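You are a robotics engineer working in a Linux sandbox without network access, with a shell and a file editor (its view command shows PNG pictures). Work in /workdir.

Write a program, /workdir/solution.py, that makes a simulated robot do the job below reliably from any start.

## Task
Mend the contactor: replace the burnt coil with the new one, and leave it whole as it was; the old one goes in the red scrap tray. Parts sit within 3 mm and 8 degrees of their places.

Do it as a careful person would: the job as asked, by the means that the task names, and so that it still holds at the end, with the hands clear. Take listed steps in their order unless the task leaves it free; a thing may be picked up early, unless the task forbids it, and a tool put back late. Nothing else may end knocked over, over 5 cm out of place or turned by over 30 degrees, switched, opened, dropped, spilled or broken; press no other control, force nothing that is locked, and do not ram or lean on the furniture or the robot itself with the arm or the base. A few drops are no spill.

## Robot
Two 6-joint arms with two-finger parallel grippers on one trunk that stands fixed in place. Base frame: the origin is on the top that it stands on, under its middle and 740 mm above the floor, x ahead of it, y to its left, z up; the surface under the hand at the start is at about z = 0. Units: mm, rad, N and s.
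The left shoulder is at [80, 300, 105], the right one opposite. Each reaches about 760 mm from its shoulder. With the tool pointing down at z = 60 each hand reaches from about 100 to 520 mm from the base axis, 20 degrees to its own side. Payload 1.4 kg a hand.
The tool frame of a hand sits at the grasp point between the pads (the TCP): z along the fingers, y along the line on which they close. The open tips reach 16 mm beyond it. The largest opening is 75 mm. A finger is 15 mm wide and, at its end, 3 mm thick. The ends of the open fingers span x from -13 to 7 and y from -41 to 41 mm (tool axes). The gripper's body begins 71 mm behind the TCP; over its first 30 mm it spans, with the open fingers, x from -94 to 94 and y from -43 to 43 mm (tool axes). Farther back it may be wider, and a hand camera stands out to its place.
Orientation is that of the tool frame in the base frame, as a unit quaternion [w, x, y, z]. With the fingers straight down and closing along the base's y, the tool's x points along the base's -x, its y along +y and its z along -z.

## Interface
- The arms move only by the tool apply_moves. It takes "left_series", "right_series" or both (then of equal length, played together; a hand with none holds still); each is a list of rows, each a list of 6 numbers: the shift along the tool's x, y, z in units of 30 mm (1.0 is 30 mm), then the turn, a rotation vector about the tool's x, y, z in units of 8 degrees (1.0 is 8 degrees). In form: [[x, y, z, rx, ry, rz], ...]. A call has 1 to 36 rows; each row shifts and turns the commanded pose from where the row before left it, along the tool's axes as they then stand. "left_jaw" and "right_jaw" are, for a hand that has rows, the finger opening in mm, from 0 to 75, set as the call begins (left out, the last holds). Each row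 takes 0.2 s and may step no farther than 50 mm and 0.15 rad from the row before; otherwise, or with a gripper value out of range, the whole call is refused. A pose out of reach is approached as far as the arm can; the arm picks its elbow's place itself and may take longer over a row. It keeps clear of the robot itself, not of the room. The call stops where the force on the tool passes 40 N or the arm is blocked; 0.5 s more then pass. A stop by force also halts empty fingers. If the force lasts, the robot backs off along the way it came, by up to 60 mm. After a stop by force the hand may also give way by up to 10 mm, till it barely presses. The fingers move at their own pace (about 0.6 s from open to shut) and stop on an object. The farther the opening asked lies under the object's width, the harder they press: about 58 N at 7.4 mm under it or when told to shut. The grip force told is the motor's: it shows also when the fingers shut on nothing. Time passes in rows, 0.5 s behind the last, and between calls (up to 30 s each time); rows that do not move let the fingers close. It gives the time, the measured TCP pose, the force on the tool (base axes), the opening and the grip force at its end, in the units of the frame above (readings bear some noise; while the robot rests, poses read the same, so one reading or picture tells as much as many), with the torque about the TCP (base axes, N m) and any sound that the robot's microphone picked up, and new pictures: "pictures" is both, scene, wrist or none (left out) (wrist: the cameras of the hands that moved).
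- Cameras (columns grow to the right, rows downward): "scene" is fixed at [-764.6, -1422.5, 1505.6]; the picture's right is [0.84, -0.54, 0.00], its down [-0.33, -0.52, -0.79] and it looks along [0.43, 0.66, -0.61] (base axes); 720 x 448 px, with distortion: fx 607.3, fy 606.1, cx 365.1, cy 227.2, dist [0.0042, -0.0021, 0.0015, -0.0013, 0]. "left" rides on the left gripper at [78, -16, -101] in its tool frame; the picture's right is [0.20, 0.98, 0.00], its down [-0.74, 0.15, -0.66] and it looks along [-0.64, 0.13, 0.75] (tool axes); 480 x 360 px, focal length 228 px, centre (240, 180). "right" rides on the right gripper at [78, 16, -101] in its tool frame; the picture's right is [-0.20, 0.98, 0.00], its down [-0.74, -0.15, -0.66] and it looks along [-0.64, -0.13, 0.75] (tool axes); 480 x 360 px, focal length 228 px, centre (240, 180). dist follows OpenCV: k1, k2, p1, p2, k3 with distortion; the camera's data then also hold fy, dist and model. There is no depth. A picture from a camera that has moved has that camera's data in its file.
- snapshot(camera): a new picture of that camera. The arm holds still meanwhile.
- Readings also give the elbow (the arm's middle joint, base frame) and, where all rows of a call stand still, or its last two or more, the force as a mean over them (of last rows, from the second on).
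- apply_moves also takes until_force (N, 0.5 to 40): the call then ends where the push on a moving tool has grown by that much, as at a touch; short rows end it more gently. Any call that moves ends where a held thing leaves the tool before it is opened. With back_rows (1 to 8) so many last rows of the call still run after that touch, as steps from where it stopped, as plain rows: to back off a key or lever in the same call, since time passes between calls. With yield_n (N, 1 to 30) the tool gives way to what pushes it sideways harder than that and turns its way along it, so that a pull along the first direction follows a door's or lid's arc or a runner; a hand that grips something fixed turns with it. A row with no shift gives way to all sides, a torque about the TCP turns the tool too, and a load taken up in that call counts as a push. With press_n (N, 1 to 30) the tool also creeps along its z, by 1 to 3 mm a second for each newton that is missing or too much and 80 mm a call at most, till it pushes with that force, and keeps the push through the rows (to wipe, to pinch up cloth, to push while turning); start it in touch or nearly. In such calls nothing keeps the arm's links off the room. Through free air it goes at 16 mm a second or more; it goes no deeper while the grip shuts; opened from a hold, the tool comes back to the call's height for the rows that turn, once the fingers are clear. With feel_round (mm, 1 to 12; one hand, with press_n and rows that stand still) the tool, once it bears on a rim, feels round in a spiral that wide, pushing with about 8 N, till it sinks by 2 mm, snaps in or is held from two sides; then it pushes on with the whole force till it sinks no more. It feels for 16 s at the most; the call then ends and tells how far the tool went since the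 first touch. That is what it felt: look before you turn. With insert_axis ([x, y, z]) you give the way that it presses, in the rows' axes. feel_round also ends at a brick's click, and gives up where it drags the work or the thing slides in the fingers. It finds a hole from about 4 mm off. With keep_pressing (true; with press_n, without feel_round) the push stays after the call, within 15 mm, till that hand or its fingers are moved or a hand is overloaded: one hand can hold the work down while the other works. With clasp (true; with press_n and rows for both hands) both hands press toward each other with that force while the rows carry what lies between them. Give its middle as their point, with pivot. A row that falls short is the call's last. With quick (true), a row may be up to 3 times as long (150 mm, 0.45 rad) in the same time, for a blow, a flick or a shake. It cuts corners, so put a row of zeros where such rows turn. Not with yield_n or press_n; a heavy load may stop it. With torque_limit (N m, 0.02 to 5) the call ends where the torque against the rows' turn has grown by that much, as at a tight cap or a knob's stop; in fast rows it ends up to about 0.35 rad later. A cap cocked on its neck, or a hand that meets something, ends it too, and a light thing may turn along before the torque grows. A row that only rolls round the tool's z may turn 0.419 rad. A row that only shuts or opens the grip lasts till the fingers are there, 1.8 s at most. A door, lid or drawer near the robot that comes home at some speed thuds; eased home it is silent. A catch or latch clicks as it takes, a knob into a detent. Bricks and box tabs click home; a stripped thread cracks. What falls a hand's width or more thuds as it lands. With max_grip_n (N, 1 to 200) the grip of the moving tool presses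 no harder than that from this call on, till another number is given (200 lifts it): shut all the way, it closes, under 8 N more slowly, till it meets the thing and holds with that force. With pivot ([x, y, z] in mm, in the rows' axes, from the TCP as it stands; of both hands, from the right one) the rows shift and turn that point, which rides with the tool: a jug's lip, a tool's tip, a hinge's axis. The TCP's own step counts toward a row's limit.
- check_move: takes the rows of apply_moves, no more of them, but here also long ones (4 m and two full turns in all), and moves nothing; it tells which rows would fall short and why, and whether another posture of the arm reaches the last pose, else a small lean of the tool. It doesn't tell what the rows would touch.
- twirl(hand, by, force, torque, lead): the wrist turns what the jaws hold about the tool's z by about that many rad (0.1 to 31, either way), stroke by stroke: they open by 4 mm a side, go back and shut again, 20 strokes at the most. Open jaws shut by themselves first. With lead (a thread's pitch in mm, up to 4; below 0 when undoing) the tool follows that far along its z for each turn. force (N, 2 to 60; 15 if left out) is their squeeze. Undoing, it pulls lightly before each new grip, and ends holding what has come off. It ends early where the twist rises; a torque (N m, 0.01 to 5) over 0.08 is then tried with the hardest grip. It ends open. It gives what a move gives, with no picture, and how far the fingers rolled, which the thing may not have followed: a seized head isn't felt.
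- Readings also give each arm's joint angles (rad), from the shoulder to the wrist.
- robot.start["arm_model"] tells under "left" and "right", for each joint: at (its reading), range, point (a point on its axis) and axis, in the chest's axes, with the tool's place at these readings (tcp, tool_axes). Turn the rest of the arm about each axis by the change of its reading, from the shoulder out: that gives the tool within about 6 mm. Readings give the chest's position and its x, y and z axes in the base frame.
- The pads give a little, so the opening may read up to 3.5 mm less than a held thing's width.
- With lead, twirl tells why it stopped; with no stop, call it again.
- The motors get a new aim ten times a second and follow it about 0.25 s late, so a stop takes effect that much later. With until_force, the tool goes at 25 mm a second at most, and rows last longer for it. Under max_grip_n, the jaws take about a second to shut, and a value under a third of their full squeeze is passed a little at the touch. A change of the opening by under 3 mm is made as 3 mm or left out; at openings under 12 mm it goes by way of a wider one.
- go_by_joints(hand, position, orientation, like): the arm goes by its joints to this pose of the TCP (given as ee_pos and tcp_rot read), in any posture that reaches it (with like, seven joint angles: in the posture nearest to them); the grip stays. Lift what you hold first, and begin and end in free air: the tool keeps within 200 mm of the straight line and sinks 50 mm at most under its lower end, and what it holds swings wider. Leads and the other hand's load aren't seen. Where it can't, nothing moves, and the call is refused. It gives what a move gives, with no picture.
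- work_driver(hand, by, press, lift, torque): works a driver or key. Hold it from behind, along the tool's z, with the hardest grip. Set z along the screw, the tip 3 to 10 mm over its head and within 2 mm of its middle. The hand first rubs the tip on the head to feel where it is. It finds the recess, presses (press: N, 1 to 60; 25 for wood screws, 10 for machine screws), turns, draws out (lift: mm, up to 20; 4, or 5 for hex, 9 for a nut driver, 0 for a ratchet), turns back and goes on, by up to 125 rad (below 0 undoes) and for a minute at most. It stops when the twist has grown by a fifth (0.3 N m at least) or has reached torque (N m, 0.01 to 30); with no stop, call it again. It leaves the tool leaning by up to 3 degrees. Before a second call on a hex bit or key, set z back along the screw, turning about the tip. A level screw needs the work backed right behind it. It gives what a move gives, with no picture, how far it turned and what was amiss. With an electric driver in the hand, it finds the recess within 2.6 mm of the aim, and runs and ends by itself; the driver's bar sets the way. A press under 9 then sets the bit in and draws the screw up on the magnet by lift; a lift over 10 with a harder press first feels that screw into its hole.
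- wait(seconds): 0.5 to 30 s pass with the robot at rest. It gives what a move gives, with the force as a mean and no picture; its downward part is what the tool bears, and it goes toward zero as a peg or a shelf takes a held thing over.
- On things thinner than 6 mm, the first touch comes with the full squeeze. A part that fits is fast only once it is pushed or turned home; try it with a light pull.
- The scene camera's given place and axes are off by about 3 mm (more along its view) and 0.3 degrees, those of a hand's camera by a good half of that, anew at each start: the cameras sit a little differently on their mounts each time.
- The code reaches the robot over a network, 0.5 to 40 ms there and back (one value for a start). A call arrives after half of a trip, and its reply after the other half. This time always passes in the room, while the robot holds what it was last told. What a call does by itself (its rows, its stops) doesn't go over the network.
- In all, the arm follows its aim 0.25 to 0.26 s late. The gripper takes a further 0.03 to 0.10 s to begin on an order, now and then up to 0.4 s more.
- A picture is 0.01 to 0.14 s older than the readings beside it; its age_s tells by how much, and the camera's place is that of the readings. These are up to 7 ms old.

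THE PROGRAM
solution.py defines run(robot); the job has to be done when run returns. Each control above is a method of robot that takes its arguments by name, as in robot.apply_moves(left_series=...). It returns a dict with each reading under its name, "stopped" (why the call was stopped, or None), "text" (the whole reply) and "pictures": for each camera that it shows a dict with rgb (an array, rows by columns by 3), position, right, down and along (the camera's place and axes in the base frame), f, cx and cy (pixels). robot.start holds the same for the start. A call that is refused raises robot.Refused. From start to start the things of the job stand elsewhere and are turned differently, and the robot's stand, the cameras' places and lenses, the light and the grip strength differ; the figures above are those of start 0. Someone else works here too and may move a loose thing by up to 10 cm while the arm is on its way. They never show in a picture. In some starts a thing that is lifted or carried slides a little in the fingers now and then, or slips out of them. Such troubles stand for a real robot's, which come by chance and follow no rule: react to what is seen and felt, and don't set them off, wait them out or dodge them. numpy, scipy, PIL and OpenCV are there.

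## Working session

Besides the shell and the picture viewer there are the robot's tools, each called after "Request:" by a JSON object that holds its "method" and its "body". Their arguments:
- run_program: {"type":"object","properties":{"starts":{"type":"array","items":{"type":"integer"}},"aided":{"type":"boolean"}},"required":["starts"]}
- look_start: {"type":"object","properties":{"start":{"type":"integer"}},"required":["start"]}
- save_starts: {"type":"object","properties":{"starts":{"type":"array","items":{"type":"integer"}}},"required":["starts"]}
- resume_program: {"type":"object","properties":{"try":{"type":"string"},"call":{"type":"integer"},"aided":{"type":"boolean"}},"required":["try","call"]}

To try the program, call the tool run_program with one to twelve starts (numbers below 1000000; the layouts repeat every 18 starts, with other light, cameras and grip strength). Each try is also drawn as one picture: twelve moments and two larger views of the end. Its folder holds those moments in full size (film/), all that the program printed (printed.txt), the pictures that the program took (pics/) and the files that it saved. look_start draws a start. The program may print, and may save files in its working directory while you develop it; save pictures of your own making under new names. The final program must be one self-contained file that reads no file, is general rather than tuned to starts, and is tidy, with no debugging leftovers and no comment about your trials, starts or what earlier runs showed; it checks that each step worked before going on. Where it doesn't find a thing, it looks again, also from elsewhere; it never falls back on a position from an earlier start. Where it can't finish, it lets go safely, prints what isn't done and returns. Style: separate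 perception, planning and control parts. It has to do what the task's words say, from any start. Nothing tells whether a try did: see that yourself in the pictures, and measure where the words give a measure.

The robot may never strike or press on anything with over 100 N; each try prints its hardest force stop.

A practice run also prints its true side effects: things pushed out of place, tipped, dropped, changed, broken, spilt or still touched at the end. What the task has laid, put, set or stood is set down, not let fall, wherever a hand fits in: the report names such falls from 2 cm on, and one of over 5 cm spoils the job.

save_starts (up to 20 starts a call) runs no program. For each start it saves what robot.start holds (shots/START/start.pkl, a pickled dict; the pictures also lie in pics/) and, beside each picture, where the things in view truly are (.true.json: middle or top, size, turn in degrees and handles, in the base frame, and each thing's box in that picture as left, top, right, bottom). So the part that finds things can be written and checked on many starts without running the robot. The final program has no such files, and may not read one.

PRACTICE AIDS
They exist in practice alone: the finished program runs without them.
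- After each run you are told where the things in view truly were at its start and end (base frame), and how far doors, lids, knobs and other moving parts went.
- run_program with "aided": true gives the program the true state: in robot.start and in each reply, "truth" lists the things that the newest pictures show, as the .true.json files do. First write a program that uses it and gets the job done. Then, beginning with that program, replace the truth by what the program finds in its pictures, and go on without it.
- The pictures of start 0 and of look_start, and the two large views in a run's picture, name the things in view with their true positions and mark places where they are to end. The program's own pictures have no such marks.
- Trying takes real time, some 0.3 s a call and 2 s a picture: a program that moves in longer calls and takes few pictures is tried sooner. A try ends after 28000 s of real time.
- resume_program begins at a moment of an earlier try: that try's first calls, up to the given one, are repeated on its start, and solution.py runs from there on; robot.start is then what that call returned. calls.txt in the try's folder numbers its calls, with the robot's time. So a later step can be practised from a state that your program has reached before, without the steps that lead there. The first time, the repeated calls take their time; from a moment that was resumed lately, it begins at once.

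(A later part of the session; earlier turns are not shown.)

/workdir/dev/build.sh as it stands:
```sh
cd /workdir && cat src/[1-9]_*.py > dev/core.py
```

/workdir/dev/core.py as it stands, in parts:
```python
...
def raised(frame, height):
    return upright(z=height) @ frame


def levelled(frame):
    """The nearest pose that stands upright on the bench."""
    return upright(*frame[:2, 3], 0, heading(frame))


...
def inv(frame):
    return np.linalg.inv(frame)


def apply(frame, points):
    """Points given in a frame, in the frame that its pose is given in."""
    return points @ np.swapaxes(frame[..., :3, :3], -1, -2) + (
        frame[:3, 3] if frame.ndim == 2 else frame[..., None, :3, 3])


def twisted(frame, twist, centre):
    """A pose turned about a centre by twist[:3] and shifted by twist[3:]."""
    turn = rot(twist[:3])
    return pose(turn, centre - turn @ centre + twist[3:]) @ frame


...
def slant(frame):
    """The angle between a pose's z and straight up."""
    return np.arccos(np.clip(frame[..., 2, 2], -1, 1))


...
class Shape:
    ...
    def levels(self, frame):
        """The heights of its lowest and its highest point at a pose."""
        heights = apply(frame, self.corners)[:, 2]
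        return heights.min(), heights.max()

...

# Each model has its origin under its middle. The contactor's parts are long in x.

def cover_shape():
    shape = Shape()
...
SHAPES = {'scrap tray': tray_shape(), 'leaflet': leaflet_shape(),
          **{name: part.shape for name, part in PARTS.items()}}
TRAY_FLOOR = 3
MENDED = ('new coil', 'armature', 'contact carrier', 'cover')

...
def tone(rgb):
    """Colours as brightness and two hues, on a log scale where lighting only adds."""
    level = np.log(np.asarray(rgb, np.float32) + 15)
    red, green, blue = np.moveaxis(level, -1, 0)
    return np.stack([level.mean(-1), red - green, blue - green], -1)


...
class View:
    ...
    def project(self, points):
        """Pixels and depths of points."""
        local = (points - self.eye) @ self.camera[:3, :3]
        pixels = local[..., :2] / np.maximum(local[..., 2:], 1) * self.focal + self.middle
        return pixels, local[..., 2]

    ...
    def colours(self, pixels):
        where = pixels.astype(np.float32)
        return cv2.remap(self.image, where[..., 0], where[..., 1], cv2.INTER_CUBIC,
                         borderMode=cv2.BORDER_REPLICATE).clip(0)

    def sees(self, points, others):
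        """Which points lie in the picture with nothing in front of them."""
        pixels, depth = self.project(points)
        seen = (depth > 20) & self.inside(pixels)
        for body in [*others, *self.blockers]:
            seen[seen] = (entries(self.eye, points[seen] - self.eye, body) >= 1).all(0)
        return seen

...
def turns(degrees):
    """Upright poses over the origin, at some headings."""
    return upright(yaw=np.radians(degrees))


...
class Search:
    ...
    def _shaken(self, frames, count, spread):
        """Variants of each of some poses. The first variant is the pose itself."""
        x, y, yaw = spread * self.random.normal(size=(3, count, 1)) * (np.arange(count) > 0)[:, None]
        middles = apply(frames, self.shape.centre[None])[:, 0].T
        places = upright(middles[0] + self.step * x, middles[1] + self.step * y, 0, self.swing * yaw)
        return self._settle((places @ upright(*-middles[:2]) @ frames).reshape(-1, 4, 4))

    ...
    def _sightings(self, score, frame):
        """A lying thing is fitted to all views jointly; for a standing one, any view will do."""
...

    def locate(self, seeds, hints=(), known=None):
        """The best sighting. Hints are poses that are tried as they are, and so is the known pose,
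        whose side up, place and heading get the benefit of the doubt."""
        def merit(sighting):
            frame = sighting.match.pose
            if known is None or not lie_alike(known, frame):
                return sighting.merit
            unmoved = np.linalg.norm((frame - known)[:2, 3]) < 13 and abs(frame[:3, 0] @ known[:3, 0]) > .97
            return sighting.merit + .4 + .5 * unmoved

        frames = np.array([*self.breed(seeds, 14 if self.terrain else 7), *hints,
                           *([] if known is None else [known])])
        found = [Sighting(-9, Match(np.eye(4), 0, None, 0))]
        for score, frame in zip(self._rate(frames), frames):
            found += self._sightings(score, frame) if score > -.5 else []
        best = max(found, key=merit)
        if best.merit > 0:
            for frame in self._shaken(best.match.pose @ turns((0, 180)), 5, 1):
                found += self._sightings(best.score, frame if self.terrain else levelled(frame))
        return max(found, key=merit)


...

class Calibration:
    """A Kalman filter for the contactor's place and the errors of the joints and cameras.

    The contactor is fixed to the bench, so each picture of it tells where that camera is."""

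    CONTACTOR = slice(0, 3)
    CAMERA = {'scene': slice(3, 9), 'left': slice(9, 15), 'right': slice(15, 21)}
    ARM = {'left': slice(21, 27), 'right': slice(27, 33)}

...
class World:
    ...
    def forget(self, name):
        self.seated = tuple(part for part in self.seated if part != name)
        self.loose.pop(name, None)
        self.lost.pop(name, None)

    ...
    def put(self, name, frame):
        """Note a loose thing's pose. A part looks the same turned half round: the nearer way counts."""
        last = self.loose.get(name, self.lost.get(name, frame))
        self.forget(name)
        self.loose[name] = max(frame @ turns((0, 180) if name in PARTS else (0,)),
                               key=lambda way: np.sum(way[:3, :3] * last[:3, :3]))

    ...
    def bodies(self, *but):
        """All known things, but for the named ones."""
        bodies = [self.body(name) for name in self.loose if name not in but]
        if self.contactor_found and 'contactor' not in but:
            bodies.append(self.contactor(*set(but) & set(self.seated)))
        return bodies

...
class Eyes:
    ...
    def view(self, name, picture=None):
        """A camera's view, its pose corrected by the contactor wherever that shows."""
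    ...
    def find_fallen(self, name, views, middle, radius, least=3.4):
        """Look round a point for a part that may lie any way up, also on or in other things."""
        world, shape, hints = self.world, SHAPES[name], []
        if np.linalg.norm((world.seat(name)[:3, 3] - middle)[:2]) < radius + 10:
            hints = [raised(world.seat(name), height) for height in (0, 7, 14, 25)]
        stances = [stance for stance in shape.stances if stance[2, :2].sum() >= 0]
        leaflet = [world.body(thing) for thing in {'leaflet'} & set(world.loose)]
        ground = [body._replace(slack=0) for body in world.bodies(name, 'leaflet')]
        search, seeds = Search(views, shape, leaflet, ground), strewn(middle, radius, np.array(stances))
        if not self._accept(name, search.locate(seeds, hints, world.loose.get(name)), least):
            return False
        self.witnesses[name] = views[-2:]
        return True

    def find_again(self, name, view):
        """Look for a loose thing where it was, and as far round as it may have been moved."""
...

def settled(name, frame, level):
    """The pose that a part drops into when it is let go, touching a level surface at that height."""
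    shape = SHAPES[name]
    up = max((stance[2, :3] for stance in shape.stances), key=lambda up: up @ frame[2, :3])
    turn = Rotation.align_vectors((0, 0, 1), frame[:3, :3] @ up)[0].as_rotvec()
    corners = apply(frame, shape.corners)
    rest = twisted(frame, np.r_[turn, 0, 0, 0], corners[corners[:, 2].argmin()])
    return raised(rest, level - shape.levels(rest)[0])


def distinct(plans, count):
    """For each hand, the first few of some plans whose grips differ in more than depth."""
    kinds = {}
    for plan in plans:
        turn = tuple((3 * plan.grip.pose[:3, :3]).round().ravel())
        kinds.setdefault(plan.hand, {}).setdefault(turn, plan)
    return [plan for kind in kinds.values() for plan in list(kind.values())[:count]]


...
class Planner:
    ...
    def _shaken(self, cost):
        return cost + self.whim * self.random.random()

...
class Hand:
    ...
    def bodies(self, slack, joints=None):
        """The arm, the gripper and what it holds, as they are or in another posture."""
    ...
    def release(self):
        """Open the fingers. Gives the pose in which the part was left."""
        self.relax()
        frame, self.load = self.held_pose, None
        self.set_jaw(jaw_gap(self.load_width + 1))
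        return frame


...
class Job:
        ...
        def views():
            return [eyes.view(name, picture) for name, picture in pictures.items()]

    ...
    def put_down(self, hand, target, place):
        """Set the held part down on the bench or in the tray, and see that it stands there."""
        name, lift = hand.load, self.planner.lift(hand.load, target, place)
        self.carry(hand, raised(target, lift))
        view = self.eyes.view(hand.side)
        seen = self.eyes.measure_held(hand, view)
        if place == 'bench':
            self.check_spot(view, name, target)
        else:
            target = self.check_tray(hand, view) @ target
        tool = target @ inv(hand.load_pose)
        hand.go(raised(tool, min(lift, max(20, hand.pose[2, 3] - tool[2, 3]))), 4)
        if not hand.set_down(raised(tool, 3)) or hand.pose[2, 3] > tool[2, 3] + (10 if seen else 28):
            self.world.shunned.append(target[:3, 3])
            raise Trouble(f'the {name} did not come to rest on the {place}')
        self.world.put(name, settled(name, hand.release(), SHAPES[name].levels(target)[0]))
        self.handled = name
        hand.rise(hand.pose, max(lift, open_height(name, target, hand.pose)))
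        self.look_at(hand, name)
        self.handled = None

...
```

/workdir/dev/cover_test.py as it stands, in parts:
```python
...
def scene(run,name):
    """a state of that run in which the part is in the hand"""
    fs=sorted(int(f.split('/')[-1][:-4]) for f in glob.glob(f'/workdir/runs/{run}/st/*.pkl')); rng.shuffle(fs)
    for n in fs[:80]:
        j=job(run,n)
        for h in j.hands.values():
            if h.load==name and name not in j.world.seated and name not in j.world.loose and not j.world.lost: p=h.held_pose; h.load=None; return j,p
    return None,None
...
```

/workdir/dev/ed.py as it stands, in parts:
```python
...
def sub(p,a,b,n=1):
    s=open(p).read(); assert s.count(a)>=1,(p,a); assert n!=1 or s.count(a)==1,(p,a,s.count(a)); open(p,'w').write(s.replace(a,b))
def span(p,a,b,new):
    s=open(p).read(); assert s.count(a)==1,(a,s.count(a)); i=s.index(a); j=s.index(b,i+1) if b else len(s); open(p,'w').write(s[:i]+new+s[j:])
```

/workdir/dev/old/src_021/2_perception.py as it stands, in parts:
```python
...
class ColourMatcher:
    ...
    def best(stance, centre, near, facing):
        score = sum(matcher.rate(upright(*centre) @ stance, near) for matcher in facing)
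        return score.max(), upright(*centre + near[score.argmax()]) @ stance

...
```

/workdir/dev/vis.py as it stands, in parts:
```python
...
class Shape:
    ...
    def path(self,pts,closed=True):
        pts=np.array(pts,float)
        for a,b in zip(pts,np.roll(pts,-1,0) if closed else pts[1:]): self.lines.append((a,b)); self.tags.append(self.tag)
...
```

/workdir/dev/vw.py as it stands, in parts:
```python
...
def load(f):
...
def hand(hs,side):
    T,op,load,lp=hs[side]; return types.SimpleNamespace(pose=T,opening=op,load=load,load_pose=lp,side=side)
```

```bash
cd /workdir/dev; ls -t | head -40; cat ed.py; echo ----; cat sttest.py; echo ----; cat sttest2.py; echo ----; cat stset.py; for f in steval*.py; do echo "---- $f"; cat $f; done
```

```text
stem.py
heights.py
steval3.py
steval2.py
strows_a.pkl
strows_n.pkl
steval.py
sttest2.py
stpose_a.pkl
stpose_n.pkl
sttest.py
core.py
t.py
stshow.py
stset.pkl
stset.py
tr.py
__pycache__
shim.py
drops.json
t3.py
t2.py
core_025.py
crop.py
ov.py
ar
lg
startcheck.py
hooks.py
old
cover_test.py
anchortest.py
heldcheck.py
seatstats.py
state.py
fallcheck.py
raw.py
exp_mast.py
ed.py
exp_feel.py
G,P,L,C,J=['/workdir/src/'+n for n in ('1_geometry.py','2_perception.py','3_planning.py','4_control.py','5_job.py')]
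H='/workdir/dev/hooks.py'
def sub(p,a,b,n=1):
    s=open(p).read(); assert s.count(a)>=1,(p,a); assert n!=1 or s.count(a)==1,(p,a,s.count(a)); open(p,'w').write(s.replace(a,b))
def span(p,a,b,new):
    s=open(p).read(); assert s.count(a)==1,(a,s.count(a)); i=s.index(a); j=s.index(b,i+1) if b else len(s); open(p,'w').write(s[:i]+new+s[j:])
----
import pickle,sys,numpy as np,cv2
import core as c, vw
from core import *
S=pickle.load(open('stset.pkl','rb')); rng=np.random.default_rng(0); name=sys.argv[1]; sh=SHAPES[name]; out=[]
for tilt,cnt in ((180,50),(90,40),(0,70)):
    sel=[s for s in S if s[1]==name and abs(s[3].get('tilt',0)-tilt)<10 and s[3]['centre'][2]<26]; k=0
    for i in rng.permutation(len(sel)):
        f,_,ctr,t,dist=sel[i]; v,w,h,_=vw.load(f); w.forget(name)
        if not v.sees(ctr[None],w.bodies())[0]: continue
        e=Eyes(None,w,{})
        if not e.find_fallen(name,[v],ctr,20,2.8): continue
        out.append((f,tilt,dist,w.loose[name])); k+=1
        if k==cnt: break
pickle.dump(out,open(f'stpose_{name[0]}.pkl','wb'))
import collections
print(name,collections.Counter((t,int(round(np.degrees(slant(T))/90)*90)) for f,t,d,T in out))
----
import pickle,sys,numpy as np,cv2
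import core as c, vw
from core import *
name=sys.argv[1]; sh=SHAPES[name]; out=[]
for f,tilt,dist,T in pickle.load(open(f'stpose_{name[0]}.pkl','rb')):
    v,w,h,_=vw.load(f); w.forget(name)
    ground=[b._replace(slack=0) for b in w.bodies(name,'leaflet')]
    S=Search([v],sh,[],ground); row={}
    for k in range(4):
        F=twisted(T,np.r_[k*np.pi/2*T[:3,0],0,0,0],apply(T,sh.centre))
        for fr in S._shaken(F[None],5,.3):
            s=S._sightings(0,fr)[0]; key=int(round(np.degrees(slant(s.match.pose))/90)*90)
            row.setdefault(key,[]).append((s.score,s.match.quality,s.match.support,s.match.pose))
    out.append((f,tilt,dist,row))
pickle.dump(out,open(f'strows_{name[0]}.pkl','wb'))
----
"""collect views of loose parts with their true tilt"""
import pickle,glob,sys,numpy as np,collections
import core as c, vw
from core import *
out=[]
for f in sorted(glob.glob('/workdir/runs/0[12]*/vw/*.pkl')):
    if 'scene' in f: continue
    try: d=pickle.load(open(f,'rb'))
    except Exception: continue
    if d.get('C') is None or not d['world'].contactor_found: continue
    for name in ('armature','new coil','burnt coil','contact carrier','cover'):
        t=d['truth'].get(vw.NAMES.get(name,name))
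        if not t or 'foot_top_z' not in t and 'tilt' in t: pass
        if not t or any(h[2]==name for h in d['hands'].values()): continue
        ctr=apply(d['world'].calibration.contactor@inv(d['C']),np.array(t['centre'],float))
        if np.linalg.norm(ctr[:2]-d['world'].calibration.contactor[:2,3])<10: continue
        loc=apply(inv(d['camera']),ctr); px=loc[:2]/max(loc[2],1)*228
        if loc[2]>20 and abs(px[0])<210 and abs(px[1])<150 and np.linalg.norm(loc)<340:
            out.append((f,name,ctr,t,np.linalg.norm(loc)))
pickle.dump(out,open('stset.pkl','wb'))
print(collections.Counter((n,round(t.get('tilt',0)/30)*30) for f,n,_,t,_ in out))
---- steval.py
import pickle,sys,numpy as np,collections
for n in 'an':
    R=pickle.load(open(f'strows_{n}.pkl','rb'))
    for p0 in (None,0,.1,.15,.2,.25,.3,.35,.4):
        m=(lambda r:r[1]) if p0 is None else (lambda r:(r[1]-p0)*r[2])
        cnt=collections.Counter(); marg={0:[],90:[],180:[]}
        for f,t,d,row in R:
            b={k:max(map(m,v)) for k,v in row.items()}; cnt[(t,max(b,key=b.get))]+=1
            marg[t].append(b.get(t,0)-max(v for k,v in b.items() if k!=t))
        print(n,p0,dict(cnt),{k:np.percentile(v,(0,10,50)).round(2).tolist() for k,v in marg.items() if v})
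---- steval2.py
import pickle,sys,numpy as np,collections,cv2
import core as c, vw
from core import *
np.set_printoptions(precision=3,suppress=True,linewidth=200)
def pattern(v,sh,T,xm,ys,others):
    z=sh.high[2] if T[2,2]>0 else 0
    pts=apply(T,np.array([[(x,y,z) for y in ys] for x in np.arange(-xm,xm+1.)]))
    seen=v.sees(pts.reshape(-1,3),others).reshape(pts.shape[:2]).all(0)
    if not seen.any(): return np.nan
    prof=tone(v.colours(v.project(pts[:,seen])[0])).mean(1)
    x=np.linspace(-1,1,len(prof)); A=np.c_[x,x*0+1]
    res=prof-A@np.linalg.lstsq(A,prof,rcond=None)[0]
    return np.linalg.norm(res,axis=1).mean(),np.abs(res[:,0]).mean()
rows=[]
for name,xm,ys in (('armature',24,np.arange(-6,7.)),('new coil',15,(-19,-17.5,-16,16,17.5,19))):
    sh=SHAPES[name]; vals={0:[],180:[]}
    for f,t,d,row in pickle.load(open(f'strows_{name[0]}.pkl','rb')):
        if t==90: continue
        v,w,h,_=vw.load(f); w.forget(name)
        T=max(row.get(0,[])+row.get(180,[]),key=lambda r:r[1])[3]
        p=pattern(v,sh,T,xm,ys,w.bodies())
        if p==p: vals[t].append((*p,f[14:-4],v,T))
    for t in vals:
        for k in (0,1): print(name,t,len(vals[t]),np.sort([x[k] for x in vals[t]])[np.unique(np.r_[0:4,len(vals[t])//2,len(vals[t])-4:len(vals[t])].clip(0,len(vals[t])-1))])
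        print(min(vals[t])[2],max(vals[t])[2])
    for t,rev in ((0,name=='armature'),(180,name!='armature')):
        ims=[]
        for p,_,f,v,T in sorted(vals[t],key=lambda x:x[0],reverse=rev)[:9]:
            ctr=apply(T,sh.centre); px=v.project(ctr)[0]; r=int(sh.size*.75*v.scale_at(ctr))
            im=cv2.getRectSubPix(v.image,(2*r,2*r),tuple(map(float,px)))[:,:,::-1]
            im=cv2.resize(im,(200,200),interpolation=cv2.INTER_CUBIC).clip(0,255).astype(np.uint8)
            z=sh.high[2] if T[2,2]>0 else 0
            for q in v.project(apply(T,np.array([(x,y,z) for x in (-xm,xm) for y in (ys[0],ys[-1])])))[0]:
                cv2.circle(im,tuple(((q-px)*100/r+100).astype(int).tolist()),1,(255,0,255),-1)
            cv2.putText(im,f"{p:.3f} {f.replace('start','').replace('/vw/',':')}",(2,12),0,.4,(0,0,255),1); ims.append(im)
        while len(ims)<9: ims.append(ims[0]*0)
        rows.append(np.hstack(ims))
cv2.imwrite('/tmp/v.png',np.vstack(rows))
---- steval3.py
import pickle,sys,numpy as np,collections,cv2
import core as c, vw
from core import *
np.set_printoptions(precision=3,suppress=True,linewidth=200)
def profile(v,sh,T,xs,ys,others):
    z=sh.high[2] if T[2,2]>0 else 0
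    pts=apply(T,np.array([[(x,y,z) for y in ys] for x in xs]))
    if not v.sees(pts.reshape(-1,3),others).all(): return None
    if abs((v.eye-pts[0,0])@T[:3,2])/np.linalg.norm(v.eye-pts[0,0])<.5: return None
    return tone(v.colours(v.project(pts)[0])).mean(1)
def summ(a):
    a=np.sort(a); return len(a),a[np.unique(np.r_[0:5,len(a)//2,len(a)-5:len(a)].clip(0,len(a)-1))]
for name in ('armature','new coil'):
    sh=SHAPES[name]; vals={0:[],180:[]}; profs=[]
    for f,t,d,row in pickle.load(open(f'strows_{name[0]}.pkl','rb')):
        if t==90: continue
        v,w,h,_=vw.load(f); w.forget(name)
        T=max(row.get(0,[])+row.get(180,[]),key=lambda r:r[1])[3]
        if name=='armature':
            p=profile(v,sh,T,np.arange(-25,25.1,2.5),np.arange(-5,6.),w.bodies())
            if p is not None: vals[t].append((np.abs(np.diff(p[:,0],2)).mean(),np.median(np.abs(np.diff(p[:,0],2)))))
        else:
            L=[];Pd=[]
            for s in (-1,1):
                p=profile(v,sh,T,s*np.arange(8,20.1,1),np.arange(-8,9.),w.bodies())
                if p is not None:
                    if t==0: profs.append(p[:,0]-p[:,0].max())
                    b=p[:,0]; L.append(min(b[2:5].max(),b[8:11].max())-b[5:8].min())
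                p=profile(v,sh,T,np.arange(-14,15.),s*np.arange(16,19.1),w.bodies())
                if p is not None: Pd.append(np.linalg.norm(p[11:18].mean(0)-p[:6].mean(0)/2-p[-6:].mean(0)/2))
            if L and Pd: vals[t].append((np.mean(L),np.mean(Pd),np.mean(L)+np.mean(Pd)/3))
    for t in vals:
        for k in range(len(vals[t][0])): print(name,t,k,*summ([x[k] for x in vals[t]]))
    if profs: print(np.median(profs,0))
```

```bash
cd /workdir/dev; cat shim.py; echo ------; cat hooks.py; echo -----; cat vw.py
```

```text
"""development wrapper: logs calls, estimates against the truth, and overlays"""
import sys,time,pickle,traceback,os,functools
sys.path.insert(0,'/workdir/dev')
import numpy as np, cv2
import core as c, show
np.set_printoptions(precision=2,suppress=True,linewidth=200)
NAMES={'cover':'contactor cover','armature':'steel armature','scrap tray':'red scrap tray','leaflet':'contactor leaflet'}
class S: C=None; log=None; n=0; t=0; truth={}; pic=0; job=None; depth=0; draw=True
def log(*a):
    print(f'[{S.n:3d} t{S.t:6.1f}]','  '*S.depth,*a,file=S.log,flush=True)
def save_state():
    j=S.job
    if j is None: return
    os.makedirs('st',exist_ok=True)
    pickle.dump((j.world,{k:{a:b for a,b in vars(h).items() if a!='robot'} for k,h in j.hands.items()}),open(f'st/{S.n}.pkl','wb'))
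def load_job(robot,run,n):
    S.log=open('log.txt','w'); install(); S.n=n; robot=Robot(robot)
    world,hands=pickle.load(open(f'/workdir/runs/{run}/st/{n}.pkl','rb'))
    j=c.Job.__new__(c.Job); j.robot,j.world,j.hands=robot,world,{}
    for k,d in hands.items():
        h=c.Hand.__new__(c.Hand); h.gripped_at=d['load_pose']; vars(h).update(d); h.robot=robot; j.hands[k]=h
    j.eyes=c.Eyes(robot,world,j.hands); j.planner=c.Planner(world,j.hands); S.job=j
    j.handled,j.stuck,j.unchecked,j.put_off=None,False,False,set()
    for k,val in vars(c.World()).items():
        if not hasattr(world,k): setattr(world,k,val)
    return j
class Robot:
    def __init__(s,r):
        s.r=r; s.start=r.start; s.Refused=r.Refused; s.note(r.start)
    def note(s,rep):
        if 'time' in rep: S.t=rep['time']
        for t in rep.get('truth') or []:
            if 'centre' in t: S.truth[t['name']]=(S.n,t)
            if 'centre' in t and S.C is None and t['name']=='contactor cover' and abs(t['centre'][2]-70)<1: S.C=c.upright(*t['centre'][:2],0,np.radians(t['yaw']+90))
    def __getattr__(s,name):
        f=getattr(s.r,name)
        def g(**k):
            save_state(); S.n+=1
            try: rep=f(**k)
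            except s.r.Refused as e:
                log('REFUSED',name,e); raise
            s.note(rep)
            if name=='apply_moves':
                h='left' if 'left_series' in k else 'right'; rows=np.array(k[h+'_series'])
                opts={a:b for a,b in k.items() if 'series' not in a}
                log(f'move {h} {len(rows)}r d={rows[:,:3].sum(0)*30} {opts or ""} -> {np.array(rep[h+"_ee_pos"])} F{np.array(rep[h+"_force"])} w{rep[h+"_grip_width"]} g{rep[h+"_finger_force"]}',
                    ('HEARD '+str(rep['heard'])) if rep.get('heard') else '', ('STOP '+str(rep['stopped'])) if rep['stopped'] else '', 'REACH' if 'out of reach' in rep['text'] else '')
            elif name=='check_move':
                if 'short' in rep['text']: log('check',rep['text'][:300])
            elif name=='snapshot':
                cam=k['camera']; S.pic=S.n
                log('snapshot',cam)
            else: log(name,k,rep.get('text','')[:200])
            return rep
        return g
def err(name,T):
    t=S.truth.get(NAMES.get(name,name))
    if not t or t[0]<S.pic: return ''
    t=t[1]; true=np.array(t['centre']); yaw=t['yaw']
    if S.C is not None and S.job is not None and S.job.world.contactor_found:
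        T=c.inv(S.job.world.calibration.contactor)@T; true=c.apply(c.inv(S.C),true); yaw-=np.degrees(c.heading(S.C))
    ctr=c.apply(T,c.SHAPES[name].centre)
    dy=(np.degrees(c.heading(T))-yaw-90+45)%90-45
    return f'ERR {(ctr-true).round(1)} yaw {dy:.1f}'
def desc(T):
    return f'{T[:3,3]} yaw {np.degrees(c.heading(T)):.1f} tilt {np.degrees(np.arccos(min(1,abs(T[2,2])))):.1f}'
def overlay(tag,view,items):
    if not S.draw: return
    os.makedirs('ov',exist_ok=True)
    cv2.imwrite(f'ov/{S.n:03d}_{tag.replace(" ","_")}.jpg',show.draw(view,items,2),[cv2.IMWRITE_JPEG_QUALITY,88])
def hook(cls,name,after=None,before=False):
    f=getattr(cls,name)
    @functools.wraps(f)
    def g(self,*a,**k):
        if before:
            log('>',name,*[x for x in a if isinstance(x,(str,int,float))],*[x.side for x in a if isinstance(x,c.Hand)]); S.depth+=1
        try: r=f(self,*a,**k)
        except c.Trouble as e:
            if before and not getattr(e,'logged',0): log('TROUBLE',repr(e)); e.logged=1
            raise
        finally:
            if before: S.depth-=1
        if after: after(self,r,*a,**k)
        return r
    setattr(cls,name,g)
def install():
    exec(open('/workdir/dev/hooks.py').read(),globals())
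def run(robot):
    S.log=open('log.txt','w'); install(); t0=time.process_time()
    try: c.run(Robot(robot))
    except Exception:
        tb=traceback.format_exc(); log(tb); print(tb.strip().split('\n')[-1])
    print(f'calls {S.n} time {S.t:.0f} cpu {time.process_time()-t0:.0f}')
------
for _n in [n for n,v in vars(c.Job).items() if callable(v) and not n.startswith('_') and n not in('steps_left','offset','advance','work')]:
    hook(c.Job,_n,before=True)
for _n in ('go','feel_down','set_down','grasp','release','rise'):
    if hasattr(c.Hand,_n): hook(c.Hand,_n,before=True)
_track=c.track
def track(view,shape,guess,doubt,others=(),*a,**k):
    m=_track(view,shape,guess,doubt,others,*a,**k); S.last=(view,shape,guess,m,others); return m
c.track=track
_upd=c.Calibration.update
def upd(self,J,tw,match):
    noise=c.inv(match.information+c.inv(c.scatter(1,300)))*1.3/match.quality**3+c.scatter(.0008,.12)
    mah=tw@np.linalg.solve(J@self.covariance@J.T+noise,tw)
    r=_upd(self,J,tw,match); S.upd=(tw,f'{r} mah {mah:.0f}/{300*match.quality**3+match.support/20:.0f} q0={match.quality:.2f}'); return r
c.Calibration.update=upd
def a_view(self,view,name,picture=None):
    w=self.world
    if w.contactor_found:
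        b=w.contactor(); m=c.fit(view,b.shape,b.pose,c.scatter(.001,.1),w.bodies('contactor'),(1.5,))
        tw,ok=getattr(S,'upd',None) or (np.zeros(6),None); S.upd=None
        log(f'view {name} anchored={view.anchored} q={m.quality:.2f} n={m.support:.0f} innov {np.degrees(tw[:3])} {tw[3:]} {ok} C={desc(b.pose)}')
        overlay('view_'+name,view,[(b.shape,b.pose,w.bodies('contactor'))])
hook(c.Eyes,'view',a_view)
_locate=c.Search.locate
def locate(self,seeds,hints=(),known=None):
    t0=time.process_time(); s=_locate(self,seeds,hints,known); shape=self.shape
    name=([n for n,v in c.SHAPES.items() if v is shape]+['contactor'])[0]
    r=np.ptp(seeds[:,0,3])/2; kind='fallen' if self.terrain else 'standing'
    log(f'locate {name} {kind} r{r:.0f} merit {s.merit:.1f} score {s.score:.2f} q {s.match.quality:.2f} n {s.match.support:.0f} {desc(s.match.pose)} up {s.match.pose[2,:3]}',err(name,s.match.pose) if name in c.SHAPES else '',f'{time.process_time()-t0:.1f}s')
    if s.merit>0: overlay(f'loc_{name}_{r:.0f}',self.views[-1],[(shape,s.match.pose,self.bodies)])
    return s
c.Search.locate=locate
_held=c.Eyes.measure_held
def measure_held(self,hand,view):
    before=hand.held_pose; g0=hand.gripped_at; r=_held(self,hand,view); shape=c.SHAPES[hand.load]
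    _,_,_,m,others=S.last; T=hand.held_pose; slid='SLID' if hand.gripped_at is not g0 else ''; tw=c.twist_between(before,T,c.apply(before,shape.centre))
    rel=c.inv(self.world.calibration.contactor)@T
    log(f'held {hand.load} {r}{slid} q {m.quality:.2f} n {m.support:.0f} change {np.degrees(tw[:3])} {tw[3:]} rel {rel[:3,3]} {np.degrees(c.rotvec(rel[:3,:3]))}',err(hand.load,T))
    keep=view.blockers; view.blockers=[b for b in keep if b.shape is not shape]
    overlay('held_'+hand.load,view,[(shape,T,others)]); view.blockers=keep
    return r
c.Eyes.measure_held=measure_held
def a_seated(self,r,name,view,*a,**k):
    view,shape,guess,m,others=S.last; rel=c.inv(guess)@m.pose
    log(f'sits {name} {r} q {m.quality:.2f} n {m.support:.0f} rel {rel[:3,3]} {np.degrees(c.rotvec(rel[:3,:3]))}',err(name,m.pose))
    overlay('seated_'+name,view,[(shape,m.pose,others)])
hook(c.Eyes,'sits',a_seated)
def a_refine(self,r,name,view):
    view,shape,guess,m,others=S.last; rel=c.inv(guess)@m.pose
    log(f'refine {name} q {m.quality:.2f} n {m.support:.0f} rel {rel[:3,3]} {np.degrees(c.rotvec(rel[:3,:3]))}',err(name,m.pose))
    overlay('refine_'+name,view,[(shape,m.pose,others)])
hook(c.Eyes,'refine',a_refine)
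def a_bare(self,r,view,name,frame):
    shape=c.SHAPES[name]
    points=c.apply(frame,c.lattice(shape.low-15,shape.high+15,7))*(1,1,0)
    pixels=view.project(points[view.sees(points,self.world.bodies())])[0]
    column,row=pixels.round().astype(int).T
    log(f'bare {r} {(view.odds[c.BENCH,row,column]<-1.8).sum()}/{len(pixels)} of {len(points)}')
hook(c.Eyes,'bare',a_bare)
def _plans(label):
    def wrap(f):
        def g(self,*a):
            t0=time.process_time(); plans=f(self,*a)
            log(f'{label} {[x for x in a if isinstance(x,str)]} {len(plans)} plans {time.process_time()-t0:.1f}s')
            for p in plans[:2]:
                log(f'  plan cost {p.cost:.1f} {p.hand.side} w{p.grip.width:.0f} grip-tilt {np.degrees(np.pi-c.slant(p.grip.pose)):.0f} {p.place} target {desc(p.target)}')
            return plans
        return g
    return wrap
c.Planner.transfers=_plans('transfers')(c.Planner.transfers)
c.Planner.unloadings=_plans('unloadings')(c.Planner.unloadings)
def a_feas(self,r,*a):
    if not r: log('NOT feasible')
hook(c.Job,'feasible',a_feas)
S.moves=[]
_send=c.Hand._send
def send(self,commands,**o):
    r0,c0=self.reading.copy(),self.command.copy()
    try: return _send(self,commands,**o)
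    finally:
        S.moves.append(dict(n=S.n,side=self.side,r0=r0,c0=c0,cmds=np.array(commands),c1=self.command.copy(),r1=self.reading.copy(),opt=o,load=self.load,fr=getattr(self,'friction',np.zeros((2,6))).copy()))
        pickle.dump(S.moves,open('moves.pkl','wb'))
c.Hand._send=send
def a_init(self,r,*a): S.job=self
hook(c.Job,'__init__',a_init)
for _n in ('nudge',): hook(c.Hand,_n,before=True)
_View=c.View.__init__
def vinit(self,picture,camera,blockers,*a):
    _View(self,picture,camera,blockers,*a); self.picture=picture
c.View.__init__=vinit
def keep_view(self,view,name,picture=None):
    os.makedirs('vw',exist_ok=True)
    pic={k:v for k,v in view.picture.items() if k!='rgb'}; pic['png']=cv2.imencode('.png',np.asarray(view.picture['rgb']))[1]
    pickle.dump(dict(pic=pic,camera=view.camera,blockers=[(np.array(b.shape.planes),b.shape.materials,b.pose,b.slack,[n for n,v in c.SHAPES.items() if v is b.shape]) for b in view.blockers],doubt=view.doubt,anchored=view.anchored,world=self.world,
        truth={k:t for k,(n,t) in S.truth.items() if n>=S.pic},gripped={k:h.gripped_at for k,h in self.hands.items()},C=S.C,hands={k:(h.pose,h.opening,h.load,h.load_pose) for k,h in self.hands.items()}),open(f'vw/{S.n:03d}_{name}.pkl','wb'))
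hook(c.Eyes,'view',keep_view)

# ---- drops let in on purpose, for practice (dev/drops.json: {"start key": [[part, nth carrying call, share], ...]})
import json
_inner=c.Hand._send
S.drops=None; S.count={}
def dropping(self,commands,**o):
    if S.drops is None:
        S.drops=[]
        if os.path.exists('/workdir/dev/drops.json'):
            cfg=json.load(open('/workdir/dev/drops.json'))
            rng=np.random.default_rng([cfg['seed'],int(abs(self.robot.start['pictures']['scene']['position'][0])*1000)])
            for _ in range(cfg['count']):
                S.drops.append([str(rng.choice(list(c.PARTS),p=cfg['p'])),int(rng.integers(1,3)),rng.random()])
            log('DROPS',S.drops)
    job=S.job
    if self.load and getattr(S,'carrying',0) and len(commands)>4 and not o:
        S.count[self.load]=S.count.get(self.load,0)+1
        for d in S.drops:
            if d[0]==self.load and d[1]<=S.count[self.load]:
                S.drops.remove(d); k=max(1,int(len(commands)*d[2]))
                _inner(self,commands[:k])
                log('INJECT drop',self.load,desc(self.held_pose))
                name,self.load=self.load,None
                _inner(self,[self.command]*3,**{f'{self.side}_jaw':float(min(75,self.load_width+12))})
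                w=self.load_width; self.load=name
                return _inner(self,[self.command]*3,**{f'{self.side}_jaw':float(max(0,w-10))})
    return _inner(self,commands,**o)
c.Hand._send=dropping
_carry=c.Job.carry
def carry(self,*a):
    S.carrying=1
    try: return _carry(self,*a)
    finally: S.carrying=0
c.Job.carry=carry
-----
"""load saved views"""
import sys,pickle,glob,types; sys.path.insert(0,'/workdir/dev')
import numpy as np, cv2, core as c
NAMES={'cover':'contactor cover','armature':'steel armature','scrap tray':'red scrap tray','leaflet':'contactor leaflet'}
def load(f):
    d=pickle.load(open(f,'rb')); pic=dict(d['pic']); pic['rgb']=cv2.imdecode(pic.pop('png'),1)
    bl=[]
    for planes,mats,T,slack,names in d['blockers']:
        sh=c.SHAPES[names[0]] if names else types.SimpleNamespace(planes=planes,materials=mats)
        bl.append(c.Body(sh,T,slack))
    v=c.View(pic,d['camera'],bl,d['doubt']); v.anchored=d['anchored']; v.side=f.split('_')[-1][:-4]
    w=d['world']
    for k,val in vars(c.World()).items():
        if not hasattr(w,k): setattr(w,k,val)
    return v,w,d['hands'],d['truth']
def hand(hs,side):
    T,op,load,lp=hs[side]; return types.SimpleNamespace(pose=T,opening=op,load=load,load_pose=lp,side=side)
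```

```bash
cd /workdir/dev; export OMP_NUM_THREADS=1 OPENBLAS_NUM_THREADS=1; cp core.py core_026.py; cat > t.py <<'EOF'
from ed import *
span(L,'def settled(name, frame, level):','def distinct(','')
sub(G,'''

# Each model has its origin under its middle.''','''
    def settled(self, frame, level):
        """The pose that it drops into from one in which it touches a level surface."""
        up = max((stance[2, :3] for stance in self.stances), key=lambda up: up @ frame[2, :3])
        turn = Rotation.align_vectors((0, 0, 1), frame[:3, :3] @ up)[0].as_rotvec()
        corners = apply(frame, self.corners)
        rest = twisted(frame, np.r_[turn, 0, 0, 0], corners[corners[:, 2].argmin()])
        return raised(rest, level - self.levels(rest)[0])


# Each model has its origin under its middle.''')
sub(J,"self.world.put(name, settled(name, hand.release(), SHAPES[name].levels(target)[0]))",
      "self.world.put(name, SHAPES[name].settled(hand.release(), SHAPES[name].levels(target)[0]))")
sub(G,'''TRAY_FLOOR = 3
''','''# Two parts look much the same upside down, but for dark streaks across one face: whether that is
# the top face, at which x they may run, and their least mean contrast.
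STREAKS = {'new coil': (True, (-13.7, 13.7), .05), 'armature': (False, range(-22, 23, 2), .022)}
TRAY_FLOOR = 3
''')
sub(P,'''    def locate(self, seeds''','''    def _lookalikes(self, frame):
        """Poses that may be mistaken for one: turned half round or, for a lying thing, rolled over."""
        if not self.terrain:
            return [levelled(near) for near in self._shaken(frame @ turns((0, 180)), 5, 1)]
        centre, level = apply(frame, self.shape.centre), max(0, self.shape.levels(frame)[0])
        rolled = np.array([twisted(frame, np.r_[roll * frame[:3, 0], 0, 0, 0], centre)
                           for roll in np.radians((0, 90, 180, 270))])
        return [*self._shaken(rolled, 4, .7), *(self.shape.settled(near, level) for near in rolled)]

    def locate(self, seeds''')
sub(P,'''        if best.merit > 0:
            for frame in self._shaken(best.match.pose @ turns((0, 180)), 5, 1):
                found += self._sightings(best.score, frame if self.terrain else levelled(frame))
''','''        for frame in self._lookalikes(best.match.pose) if best.merit > 0 else ():
            found += self._sightings(best.score, frame)
''')
sub(P,'''class Calibration:''','''def streak_contrast(view, name, frame, others):
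    """How dark the streaks are on a part's top or bottom face, or None if neither shows well."""
    sight, shape = apply(inv(frame), view.eye) - SHAPES[name].centre, SHAPES[name]
    points = apply(frame, np.array([[(x + aside, y, shape.high[2] * (sight[2] > 0)) for y in range(-6, 7)]
                                    for aside, x in product((-3, 0, 3), STREAKS[name][1])]))
    if not np.linalg.norm(sight) < min(340, 1.8 * abs(sight[2])) or not view.sees(points.reshape(-1, 3), others).all():
        return None
    light = tone(view.colours(view.project(points)[0]))[..., 0].mean(1).reshape(3, -1)
    return ((.5, -1, .5) @ light).clip(0).mean()


class Calibration:''')
EOF
python t.py; sh build.sh; cat > t3.py <<'EOF'
import pickle,sys,numpy as np
import core as c, vw
from core import *
np.set_printoptions(precision=3,suppress=True,linewidth=200)
name=sys.argv[1]; vals={}
for f,tilt,dist,T in pickle.load(open(f'stpose_{name[0]}.pkl','rb')):
    v,w,h,_=vw.load(f); w.forget(name)
    s=streak_contrast(v,name,T,w.bodies())
    vals.setdefault((tilt,int(round(np.degrees(slant(T))/90)*90)),[]).append(np.nan if s is None else s)
for k,a in vals.items():
    a=np.array(a); b=np.sort(a[a==a]); print(name,k,len(a),len(b),b if len(b)<14 else np.r_[b[:6],np.median(b),b[-6:]])
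EOF
(time python sttest.py armature; python t3.py armature) & (python sttest.py 'new coil'; python t3.py 'new coil'); wait
```

```text
new coil Counter({(0, 0): 65, (0, 180): 5, (180, 180): 3})
new coil (180, 180) 3 3 [0.007 0.008 0.015]
new coil (0, 0) 65 53 [0.035 0.152 0.155 0.158 0.158 0.171 0.266 0.346 0.349 0.351 0.355 0.365 0.388]
new coil (0, 180) 5 5 [0.069 0.243 0.256 0.303 0.334]
armature Counter({(0, 0): 70, (90, 90): 40, (180, 180): 30, (180, 0): 5, (180, 90): 1})
armature (180, 180) 30 26 [0.045 0.048 0.048 0.051 0.059 0.065 0.079 0.096 0.098 0.119 0.126 0.13  0.131]
armature (180, 0) 5 5 [0.044 0.056 0.08  0.081 0.081]
armature (180, 90) 1 0 []
armature (90, 90) 40 13 [0.004 0.004 0.004 0.005 0.005 0.006 0.01  0.012 0.016 0.034 0.036 0.037 0.095]
armature (0, 0) 70 57 [0.001 0.001 0.001 0.001 0.001 0.001 0.002 0.006 0.007 0.007 0.011 0.012 0.02 ]
real	5m1.525s
user	4m53.967s
sys	0m3.281s
```

```bash
cd /workdir/dev; export OMP_NUM_THREADS=1 OPENBLAS_NUM_THREADS=1; cat > t.py <<'EOF'
from ed import *
sub(G,"(True, (-13.7, 13.7), .05), 'armature': (False, range(-22, 23, 2), .022)","(True, (-13.7, 13.7), .04), 'armature': (False, range(-22, 23, 2), .028)")
span(P,'def streak_contrast(','class Calibration:','''def right_way_up(name, frame, views, others):
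    """A part's pose, turned over if its streaks say so in the last view that shows their place."""
    shape, (on_top, places, least) = SHAPES[name], STREAKS[name]
    for view in views[::-1]:
        sight = apply(inv(frame), view.eye) - shape.centre
        top_shows, near = sight[2] > 0, np.linalg.norm(sight) < min(340, 1.8 * abs(sight[2]))
        points = apply(frame, np.array([(x + aside, y, shape.high[2] * top_shows)
                                        for aside, x, y in product((-3, 0, 3), places, range(-6, 7))]))
        if near and view.sees(points, others).all():
            light = tone(view.colours(view.project(points[None])[0]))[..., 0].reshape(3, len(places), -1)
            streaked = ((.5, -1, .5) @ light.mean(2)).clip(0).mean() > least
            wrong = streaked != (top_shows == on_top)
            return frame @ twisted(np.eye(4), np.r_[np.pi * wrong, [0] * 5], shape.centre)
    return frame


''')
sub(P,'''        self.witnesses[name] = views[-2:]
''','''        self.witnesses[name] = views[-2:]
        if name in STREAKS:
            world.put(name, right_way_up(name, world.loose[name], views, world.bodies(name)))
''')
EOF
python t.py; sh build.sh; (python sttest.py armature) & (python sttest.py 'new coil'); wait
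```

```text
new coil Counter({(0, 0): 69, (180, 180): 3, (0, 180): 1})
armature Counter({(0, 0): 70, (90, 90): 40, (180, 180): 35, (180, 90): 1})
```

```bash
cd /workdir; ls runs | grep 026; for r in runs/026*; do echo "== $r"; grep -c . $r/printed.txt; cat $r/printed.txt | uniq -c | cut -c1-130; done
```

```text
026_start19
026_start21
026_start22
026_start23
026_start26
026_start27
026_start30
026_start31
026_start34
026_start36
026_start43
026_start50
== runs/026_start19
5
      2 Trouble: the cover slipped out of the fingers.
      1 Trouble: the armature slipped out of the fingers.
      1 Done: the new coil is in, the contactor is whole, the burnt coil is in the scrap tray.
      1 calls 412 time 823 cpu 257
== runs/026_start21
2
      1 Done: the new coil is in, the contactor is whole, the burnt coil is in the scrap tray.
      1 calls 277 time 542 cpu 150
== runs/026_start22
11
      1 Trouble: the contact carrier slipped out of the fingers.
      1 Trouble: the armature slipped out of the fingers.
      1 Trouble: the armature did not come to rest on the bench.
      1 Trouble: the armature does not go into its seat.
      1 Trouble: the armature does not show where it should.
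      1 Trouble: the fingers met something on their way round the contact carrier.
      1 Trouble: the contact carrier does not show in the cover.
      2 Trouble: the contact carrier is nowhere to be seen.
      1 Not done: cover to the bench; contact carrier to the contactor; cover to the contactor
      1 calls 928 time 1869 cpu 695
== runs/026_start23
6
      1 Trouble: the scrap tray has been moved.
      1 Trouble: the new coil slipped out of the fingers.
      1 Trouble: the contact carrier slipped out of the fingers.
      1 Trouble: the contact carrier does not show between the fingers.
      1 Done: the new coil is in, the contactor is whole, the burnt coil is in the scrap tray.
      1 calls 343 time 681 cpu 223
== runs/026_start26
18
      1 Trouble: the cover slipped out of the fingers.
     15 Trouble: no hand can take the cover to the bench.
      1 Not done: contact carrier to the bench; armature to the bench; burnt coil to the scrap tray; new coil to the contactor; ar
      1 calls 75 time 178 cpu 73
== runs/026_start27
3
      1 Trouble: the new coil slipped out of the fingers.
      1 Done: the new coil is in, the contactor is whole, the burnt coil is in the scrap tray.
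      1 calls 291 time 575 cpu 185
== runs/026_start30
18
      1 Trouble: the cover slipped out of the fingers.
     15 Trouble: no hand can take the cover to the bench.
      1 Not done: contact carrier to the bench; armature to the bench; burnt coil to the scrap tray; new coil to the contactor; ar
      1 calls 80 time 179 cpu 67
== runs/026_start31
18
      2 Trouble: the armature slipped out of the fingers.
      3 Trouble: the armature does not go into its seat.
      1 Trouble: the contact carrier does not go into its seat.
     10 Trouble: there is no place for the contact carrier.
      1 Not done: contact carrier to the contactor; cover to the contactor
      1 calls 1062 time 1499 cpu 407
== runs/026_start34
8
      1 Trouble: the burnt coil slipped out of the fingers.
      4 Trouble: the fingers did not close on the burnt coil.
      1 Trouble: the armature slipped out of the fingers.
      1 Done: the new coil is in, the contactor is whole, the burnt coil is in the scrap tray.
      1 calls 637 time 1358 cpu 552
== runs/026_start36
4
      2 Trouble: the contact carrier slipped out of the fingers.
      1 Done: the new coil is in, the contactor is whole, the burnt coil is in the scrap tray.
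      1 calls 320 time 620 cpu 191
== runs/026_start43
18
      1 Trouble: the armature slipped out of the fingers.
      1 Trouble: the armature did not come to rest on the bench.
      1 Trouble: the fingers met something on their way round the armature.
      1 Trouble: the contact carrier does not go into its seat.
     12 Trouble: there is no place for the contact carrier.
      1 Not done: contact carrier to the contactor; cover to the contactor
      1 calls 646 time 1061 cpu 288
== runs/026_start50
4
      1 Trouble: the armature slipped out of the fingers.
      1 Trouble: the contact carrier slipped out of the fingers.
      1 Done: the new coil is in, the contactor is whole, the burnt coil is in the scrap tray.
      1 calls 406 time 753 cpu 234
```

```bash
cd /workdir; ls shots | head -60 | tr '\n' ' '; ls shots/0 shots/0/pics; python - <<'EOF'
import json,glob,cv2,numpy as np
ims=[]
for s in range(0,18):
    f=glob.glob(f'/workdir/shots/{s}/pics/*scene.true.json')
    if not f: continue
    d=json.load(open(f[0])); L=d if isinstance(d,list) else d.get('things',d)
    for t in L:
        if t['name']=='parts box':
            print(s,t)
            im=cv2.imread(f[0].replace('.true.json','.png')); l,tp,r,b=t['box']; cx,cy=(l+r)/2,(tp+b)/2
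            ims.append(cv2.resize(cv2.getRectSubPix(im,(70,70),(cx,cy)),(280,280),interpolation=cv2.INTER_CUBIC))
ims=ims[:10]
cv2.imwrite('/tmp/v.png',np.vstack([np.hstack(ims[:5]),np.hstack(ims[5:10])]))
EOF
grep -n "locate cover\|locate scrap" runs/026_start30/log.txt runs/026_start26/log.txt | cut -c1-250
```

```text
0 1 10 11 12 13 14 15 16 17 18 19 2 20 21 22 23 24 25 26 27 28 29 3 30 31 32 33 34 35 36 37 38 39 4 40 41 42 43 44 45 46 47 48 49 5 50 51 52 53 6 7 8 9 shots/0:
pics
start.pkl

shots/0/pics:
000_left.json
000_left.png
000_left.true.json
000_right.json
000_right.png
000_right.true.json
000_scene.json
000_scene.png
000_scene.true.json
0 {'name': 'parts box', 'centre': [620.0, -420.0, 25.0], 'size': [110.0, 80.0, 50.0], 'yaw': -96.0, 'tilt': 0, 'foot_top_z': [0.0, 50.0], 'box': [519, 265, 559, 300]}
1 {'name': 'parts box', 'centre': [620.0, -420.0, 25.0], 'size': [110.0, 80.0, 50.0], 'yaw': -96.0, 'tilt': 0, 'foot_top_z': [0.0, 50.0], 'box': [336, 109, 367, 143]}
2 {'name': 'parts box', 'centre': [670.0, -370.0, 25.0], 'size': [110.0, 80.0, 50.0], 'yaw': -96.0, 'tilt': 0, 'foot_top_z': [0.0, 50.0], 'box': [683, 255, 733, 328]}
3 {'name': 'parts box', 'centre': [620.0, -420.0, 25.0], 'size': [110.0, 80.0, 50.0], 'yaw': -96.0, 'tilt': 0, 'foot_top_z': [0.0, 50.0]}
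runs/026_start30/log.txt:16:[  5 t  12.2]    locate scrap tray standing r419 merit 6.8 score 2.46 q 0.95 n 96 [ 221.   -370.47    0.22] yaw 0.2 tilt 0.1 up [-0. -0.  1.] ERR [-3.6 -1.6  0.2] yaw -0.5 3.5s
runs/026_start30/log.txt:106:[ 42 t 100.2]    locate scrap tray standing r129 merit 6.7 score 2.88 q 0.79 n 244 [ 212.83 -373.61   -2.97] yaw 0.7 tilt 0.4 up [-0.    0.01  1.  ] ERR [-1.7 -4.1 -3. ] yaw 0.1 1.9s
runs/026_start30/log.txt:107:[ 42 t 100.2]    locate cover fallen r259 merit 5.0 score 2.95 q 0.46 n 234 [ 490.77 -537.82   52.9 ] yaw -45.9 tilt 89.8 up [-1. -0.  0.] ERR [  64.3 -311.9    1. ] yaw -39.5 8.9s
runs/026_start30/log.txt:124:[ 46 t 124.6]          locate cover fallen r61 merit 5.5 score 3.37 q 0.54 n 365 [ 487.71 -563.88   31.58] yaw -95.8 tilt 90.0 up [ 0. -1. -0.] ERR [  60.9 -339.1  -20.4] yaw 0.5 2.7s
runs/026_start26/log.txt:16:[  5 t  14.6]    locate scrap tray standing r419 merit 5.9 score 3.11 q 0.65 n 209 [ 461.73 -281.37   -6.13] yaw 44.9 tilt 0.7 up [-0.01  0.01  1.  ] ERR [ 7.8  1.5 -6.1] yaw 0.5 3.4s
runs/026_start26/log.txt:106:[ 42 t 100.1]    locate scrap tray standing r129 merit 2.8 score 0.15 q 0.56 n 112 [ 485.25 -314.82   -4.12] yaw 55.1 tilt 0.1 up [-0.  0.  1.] ERR [ 0.6  1.7 -4.1] yaw -0.3 1.9s
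runs/026_start26/log.txt:107:[ 42 t 100.1]    locate cover fallen r259 merit 4.4 score 3.93 q 0.35 n 438 [ 346.75 -258.53   82.17] yaw 68.0 tilt 72.3 up [-0.    0.95 -0.3 ] ERR [ 1.6  2.8 24.8] yaw -0.4 17.3sTraceback (most recent call last):
  File "<stdin>", line 10, in <module>
KeyError: 'box'
```

View /tmp/v.png

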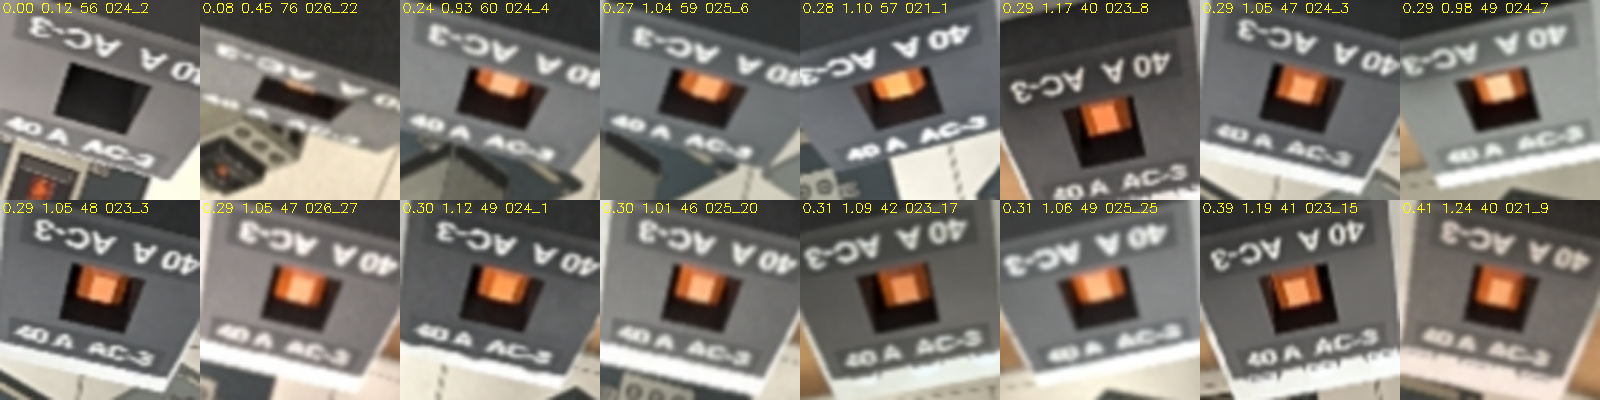

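```bash
cd /workdir; python - <<'EOF'
import json,glob,cv2,numpy as np
ims=[]
for s in range(0,18):
    f=glob.glob(f'/workdir/shots/{s}/pics/*scene.true.json')
    d=json.load(open(f[0])); L=d if isinstance(d,list) else d.get('things',d)
    for t in L:
        if t['name']=='parts box':
            print(s,t['centre'],t['yaw'],'box' in t)
            if 'box' not in t: continue
            im=cv2.imread(f[0].replace('.true.json','.png')); l,tp,r,b=t['box']; cx,cy=(l+r)/2,(tp+b)/2
            ims.append(cv2.resize(cv2.getRectSubPix(im,(70,70),(cx,cy)),(280,280),interpolation=cv2.INTER_CUBIC))
import sys; sys.path.insert(0,'/workdir/dev'); import vw
row=[]
for f in sorted(glob.glob('/workdir/runs/026_start30/vw/04[0-6]*right.pkl'))[-2:]+sorted(glob.glob('/workdir/runs/026_start26/vw/04[0-2]*.pkl'))[:1]:
    v=vw.load(f)[0]; row.append(cv2.resize(v.image[:,:,::-1].astype(np.uint8),(466,350)))
row=np.hstack(row); row=cv2.resize(row,(1400,350))
cv2.imwrite('/tmp/v.png',np.vstack([np.hstack(ims[:5]),row]))
EOF
```

```text
0 [620.0, -420.0, 25.0] -96.0 True
1 [620.0, -420.0, 25.0] -96.0 True
2 [670.0, -370.0, 25.0] -96.0 True
3 [620.0, -420.0, 25.0] -96.0 False
4 [570.0, -570.0, 25.0] -96.0 True
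5 [620.0, -620.0, 25.0] -96.0 True
6 [620.0, -420.0, 25.0] -96.0 True
7 [520.0, -520.0, 25.0] -96.0 True
8 [806.0, -212.0, 25.0] -51.0 True
9 [620.0, -420.0, 25.0] -96.0 False
10 [620.0, -420.0, 25.0] -96.0 True
11 [520.0, -670.0, 25.0] -96.0 True
12 [520.0, -570.0, 25.0] -96.0 True
13 [620.0, -420.0, 25.0] -96.0 False
15 [520.0, -670.0, 25.0] -96.0 True
16 [520.0, -570.0, 25.0] -96.0 True
17 [771.0, -177.0, 25.0] -51.0 True
```

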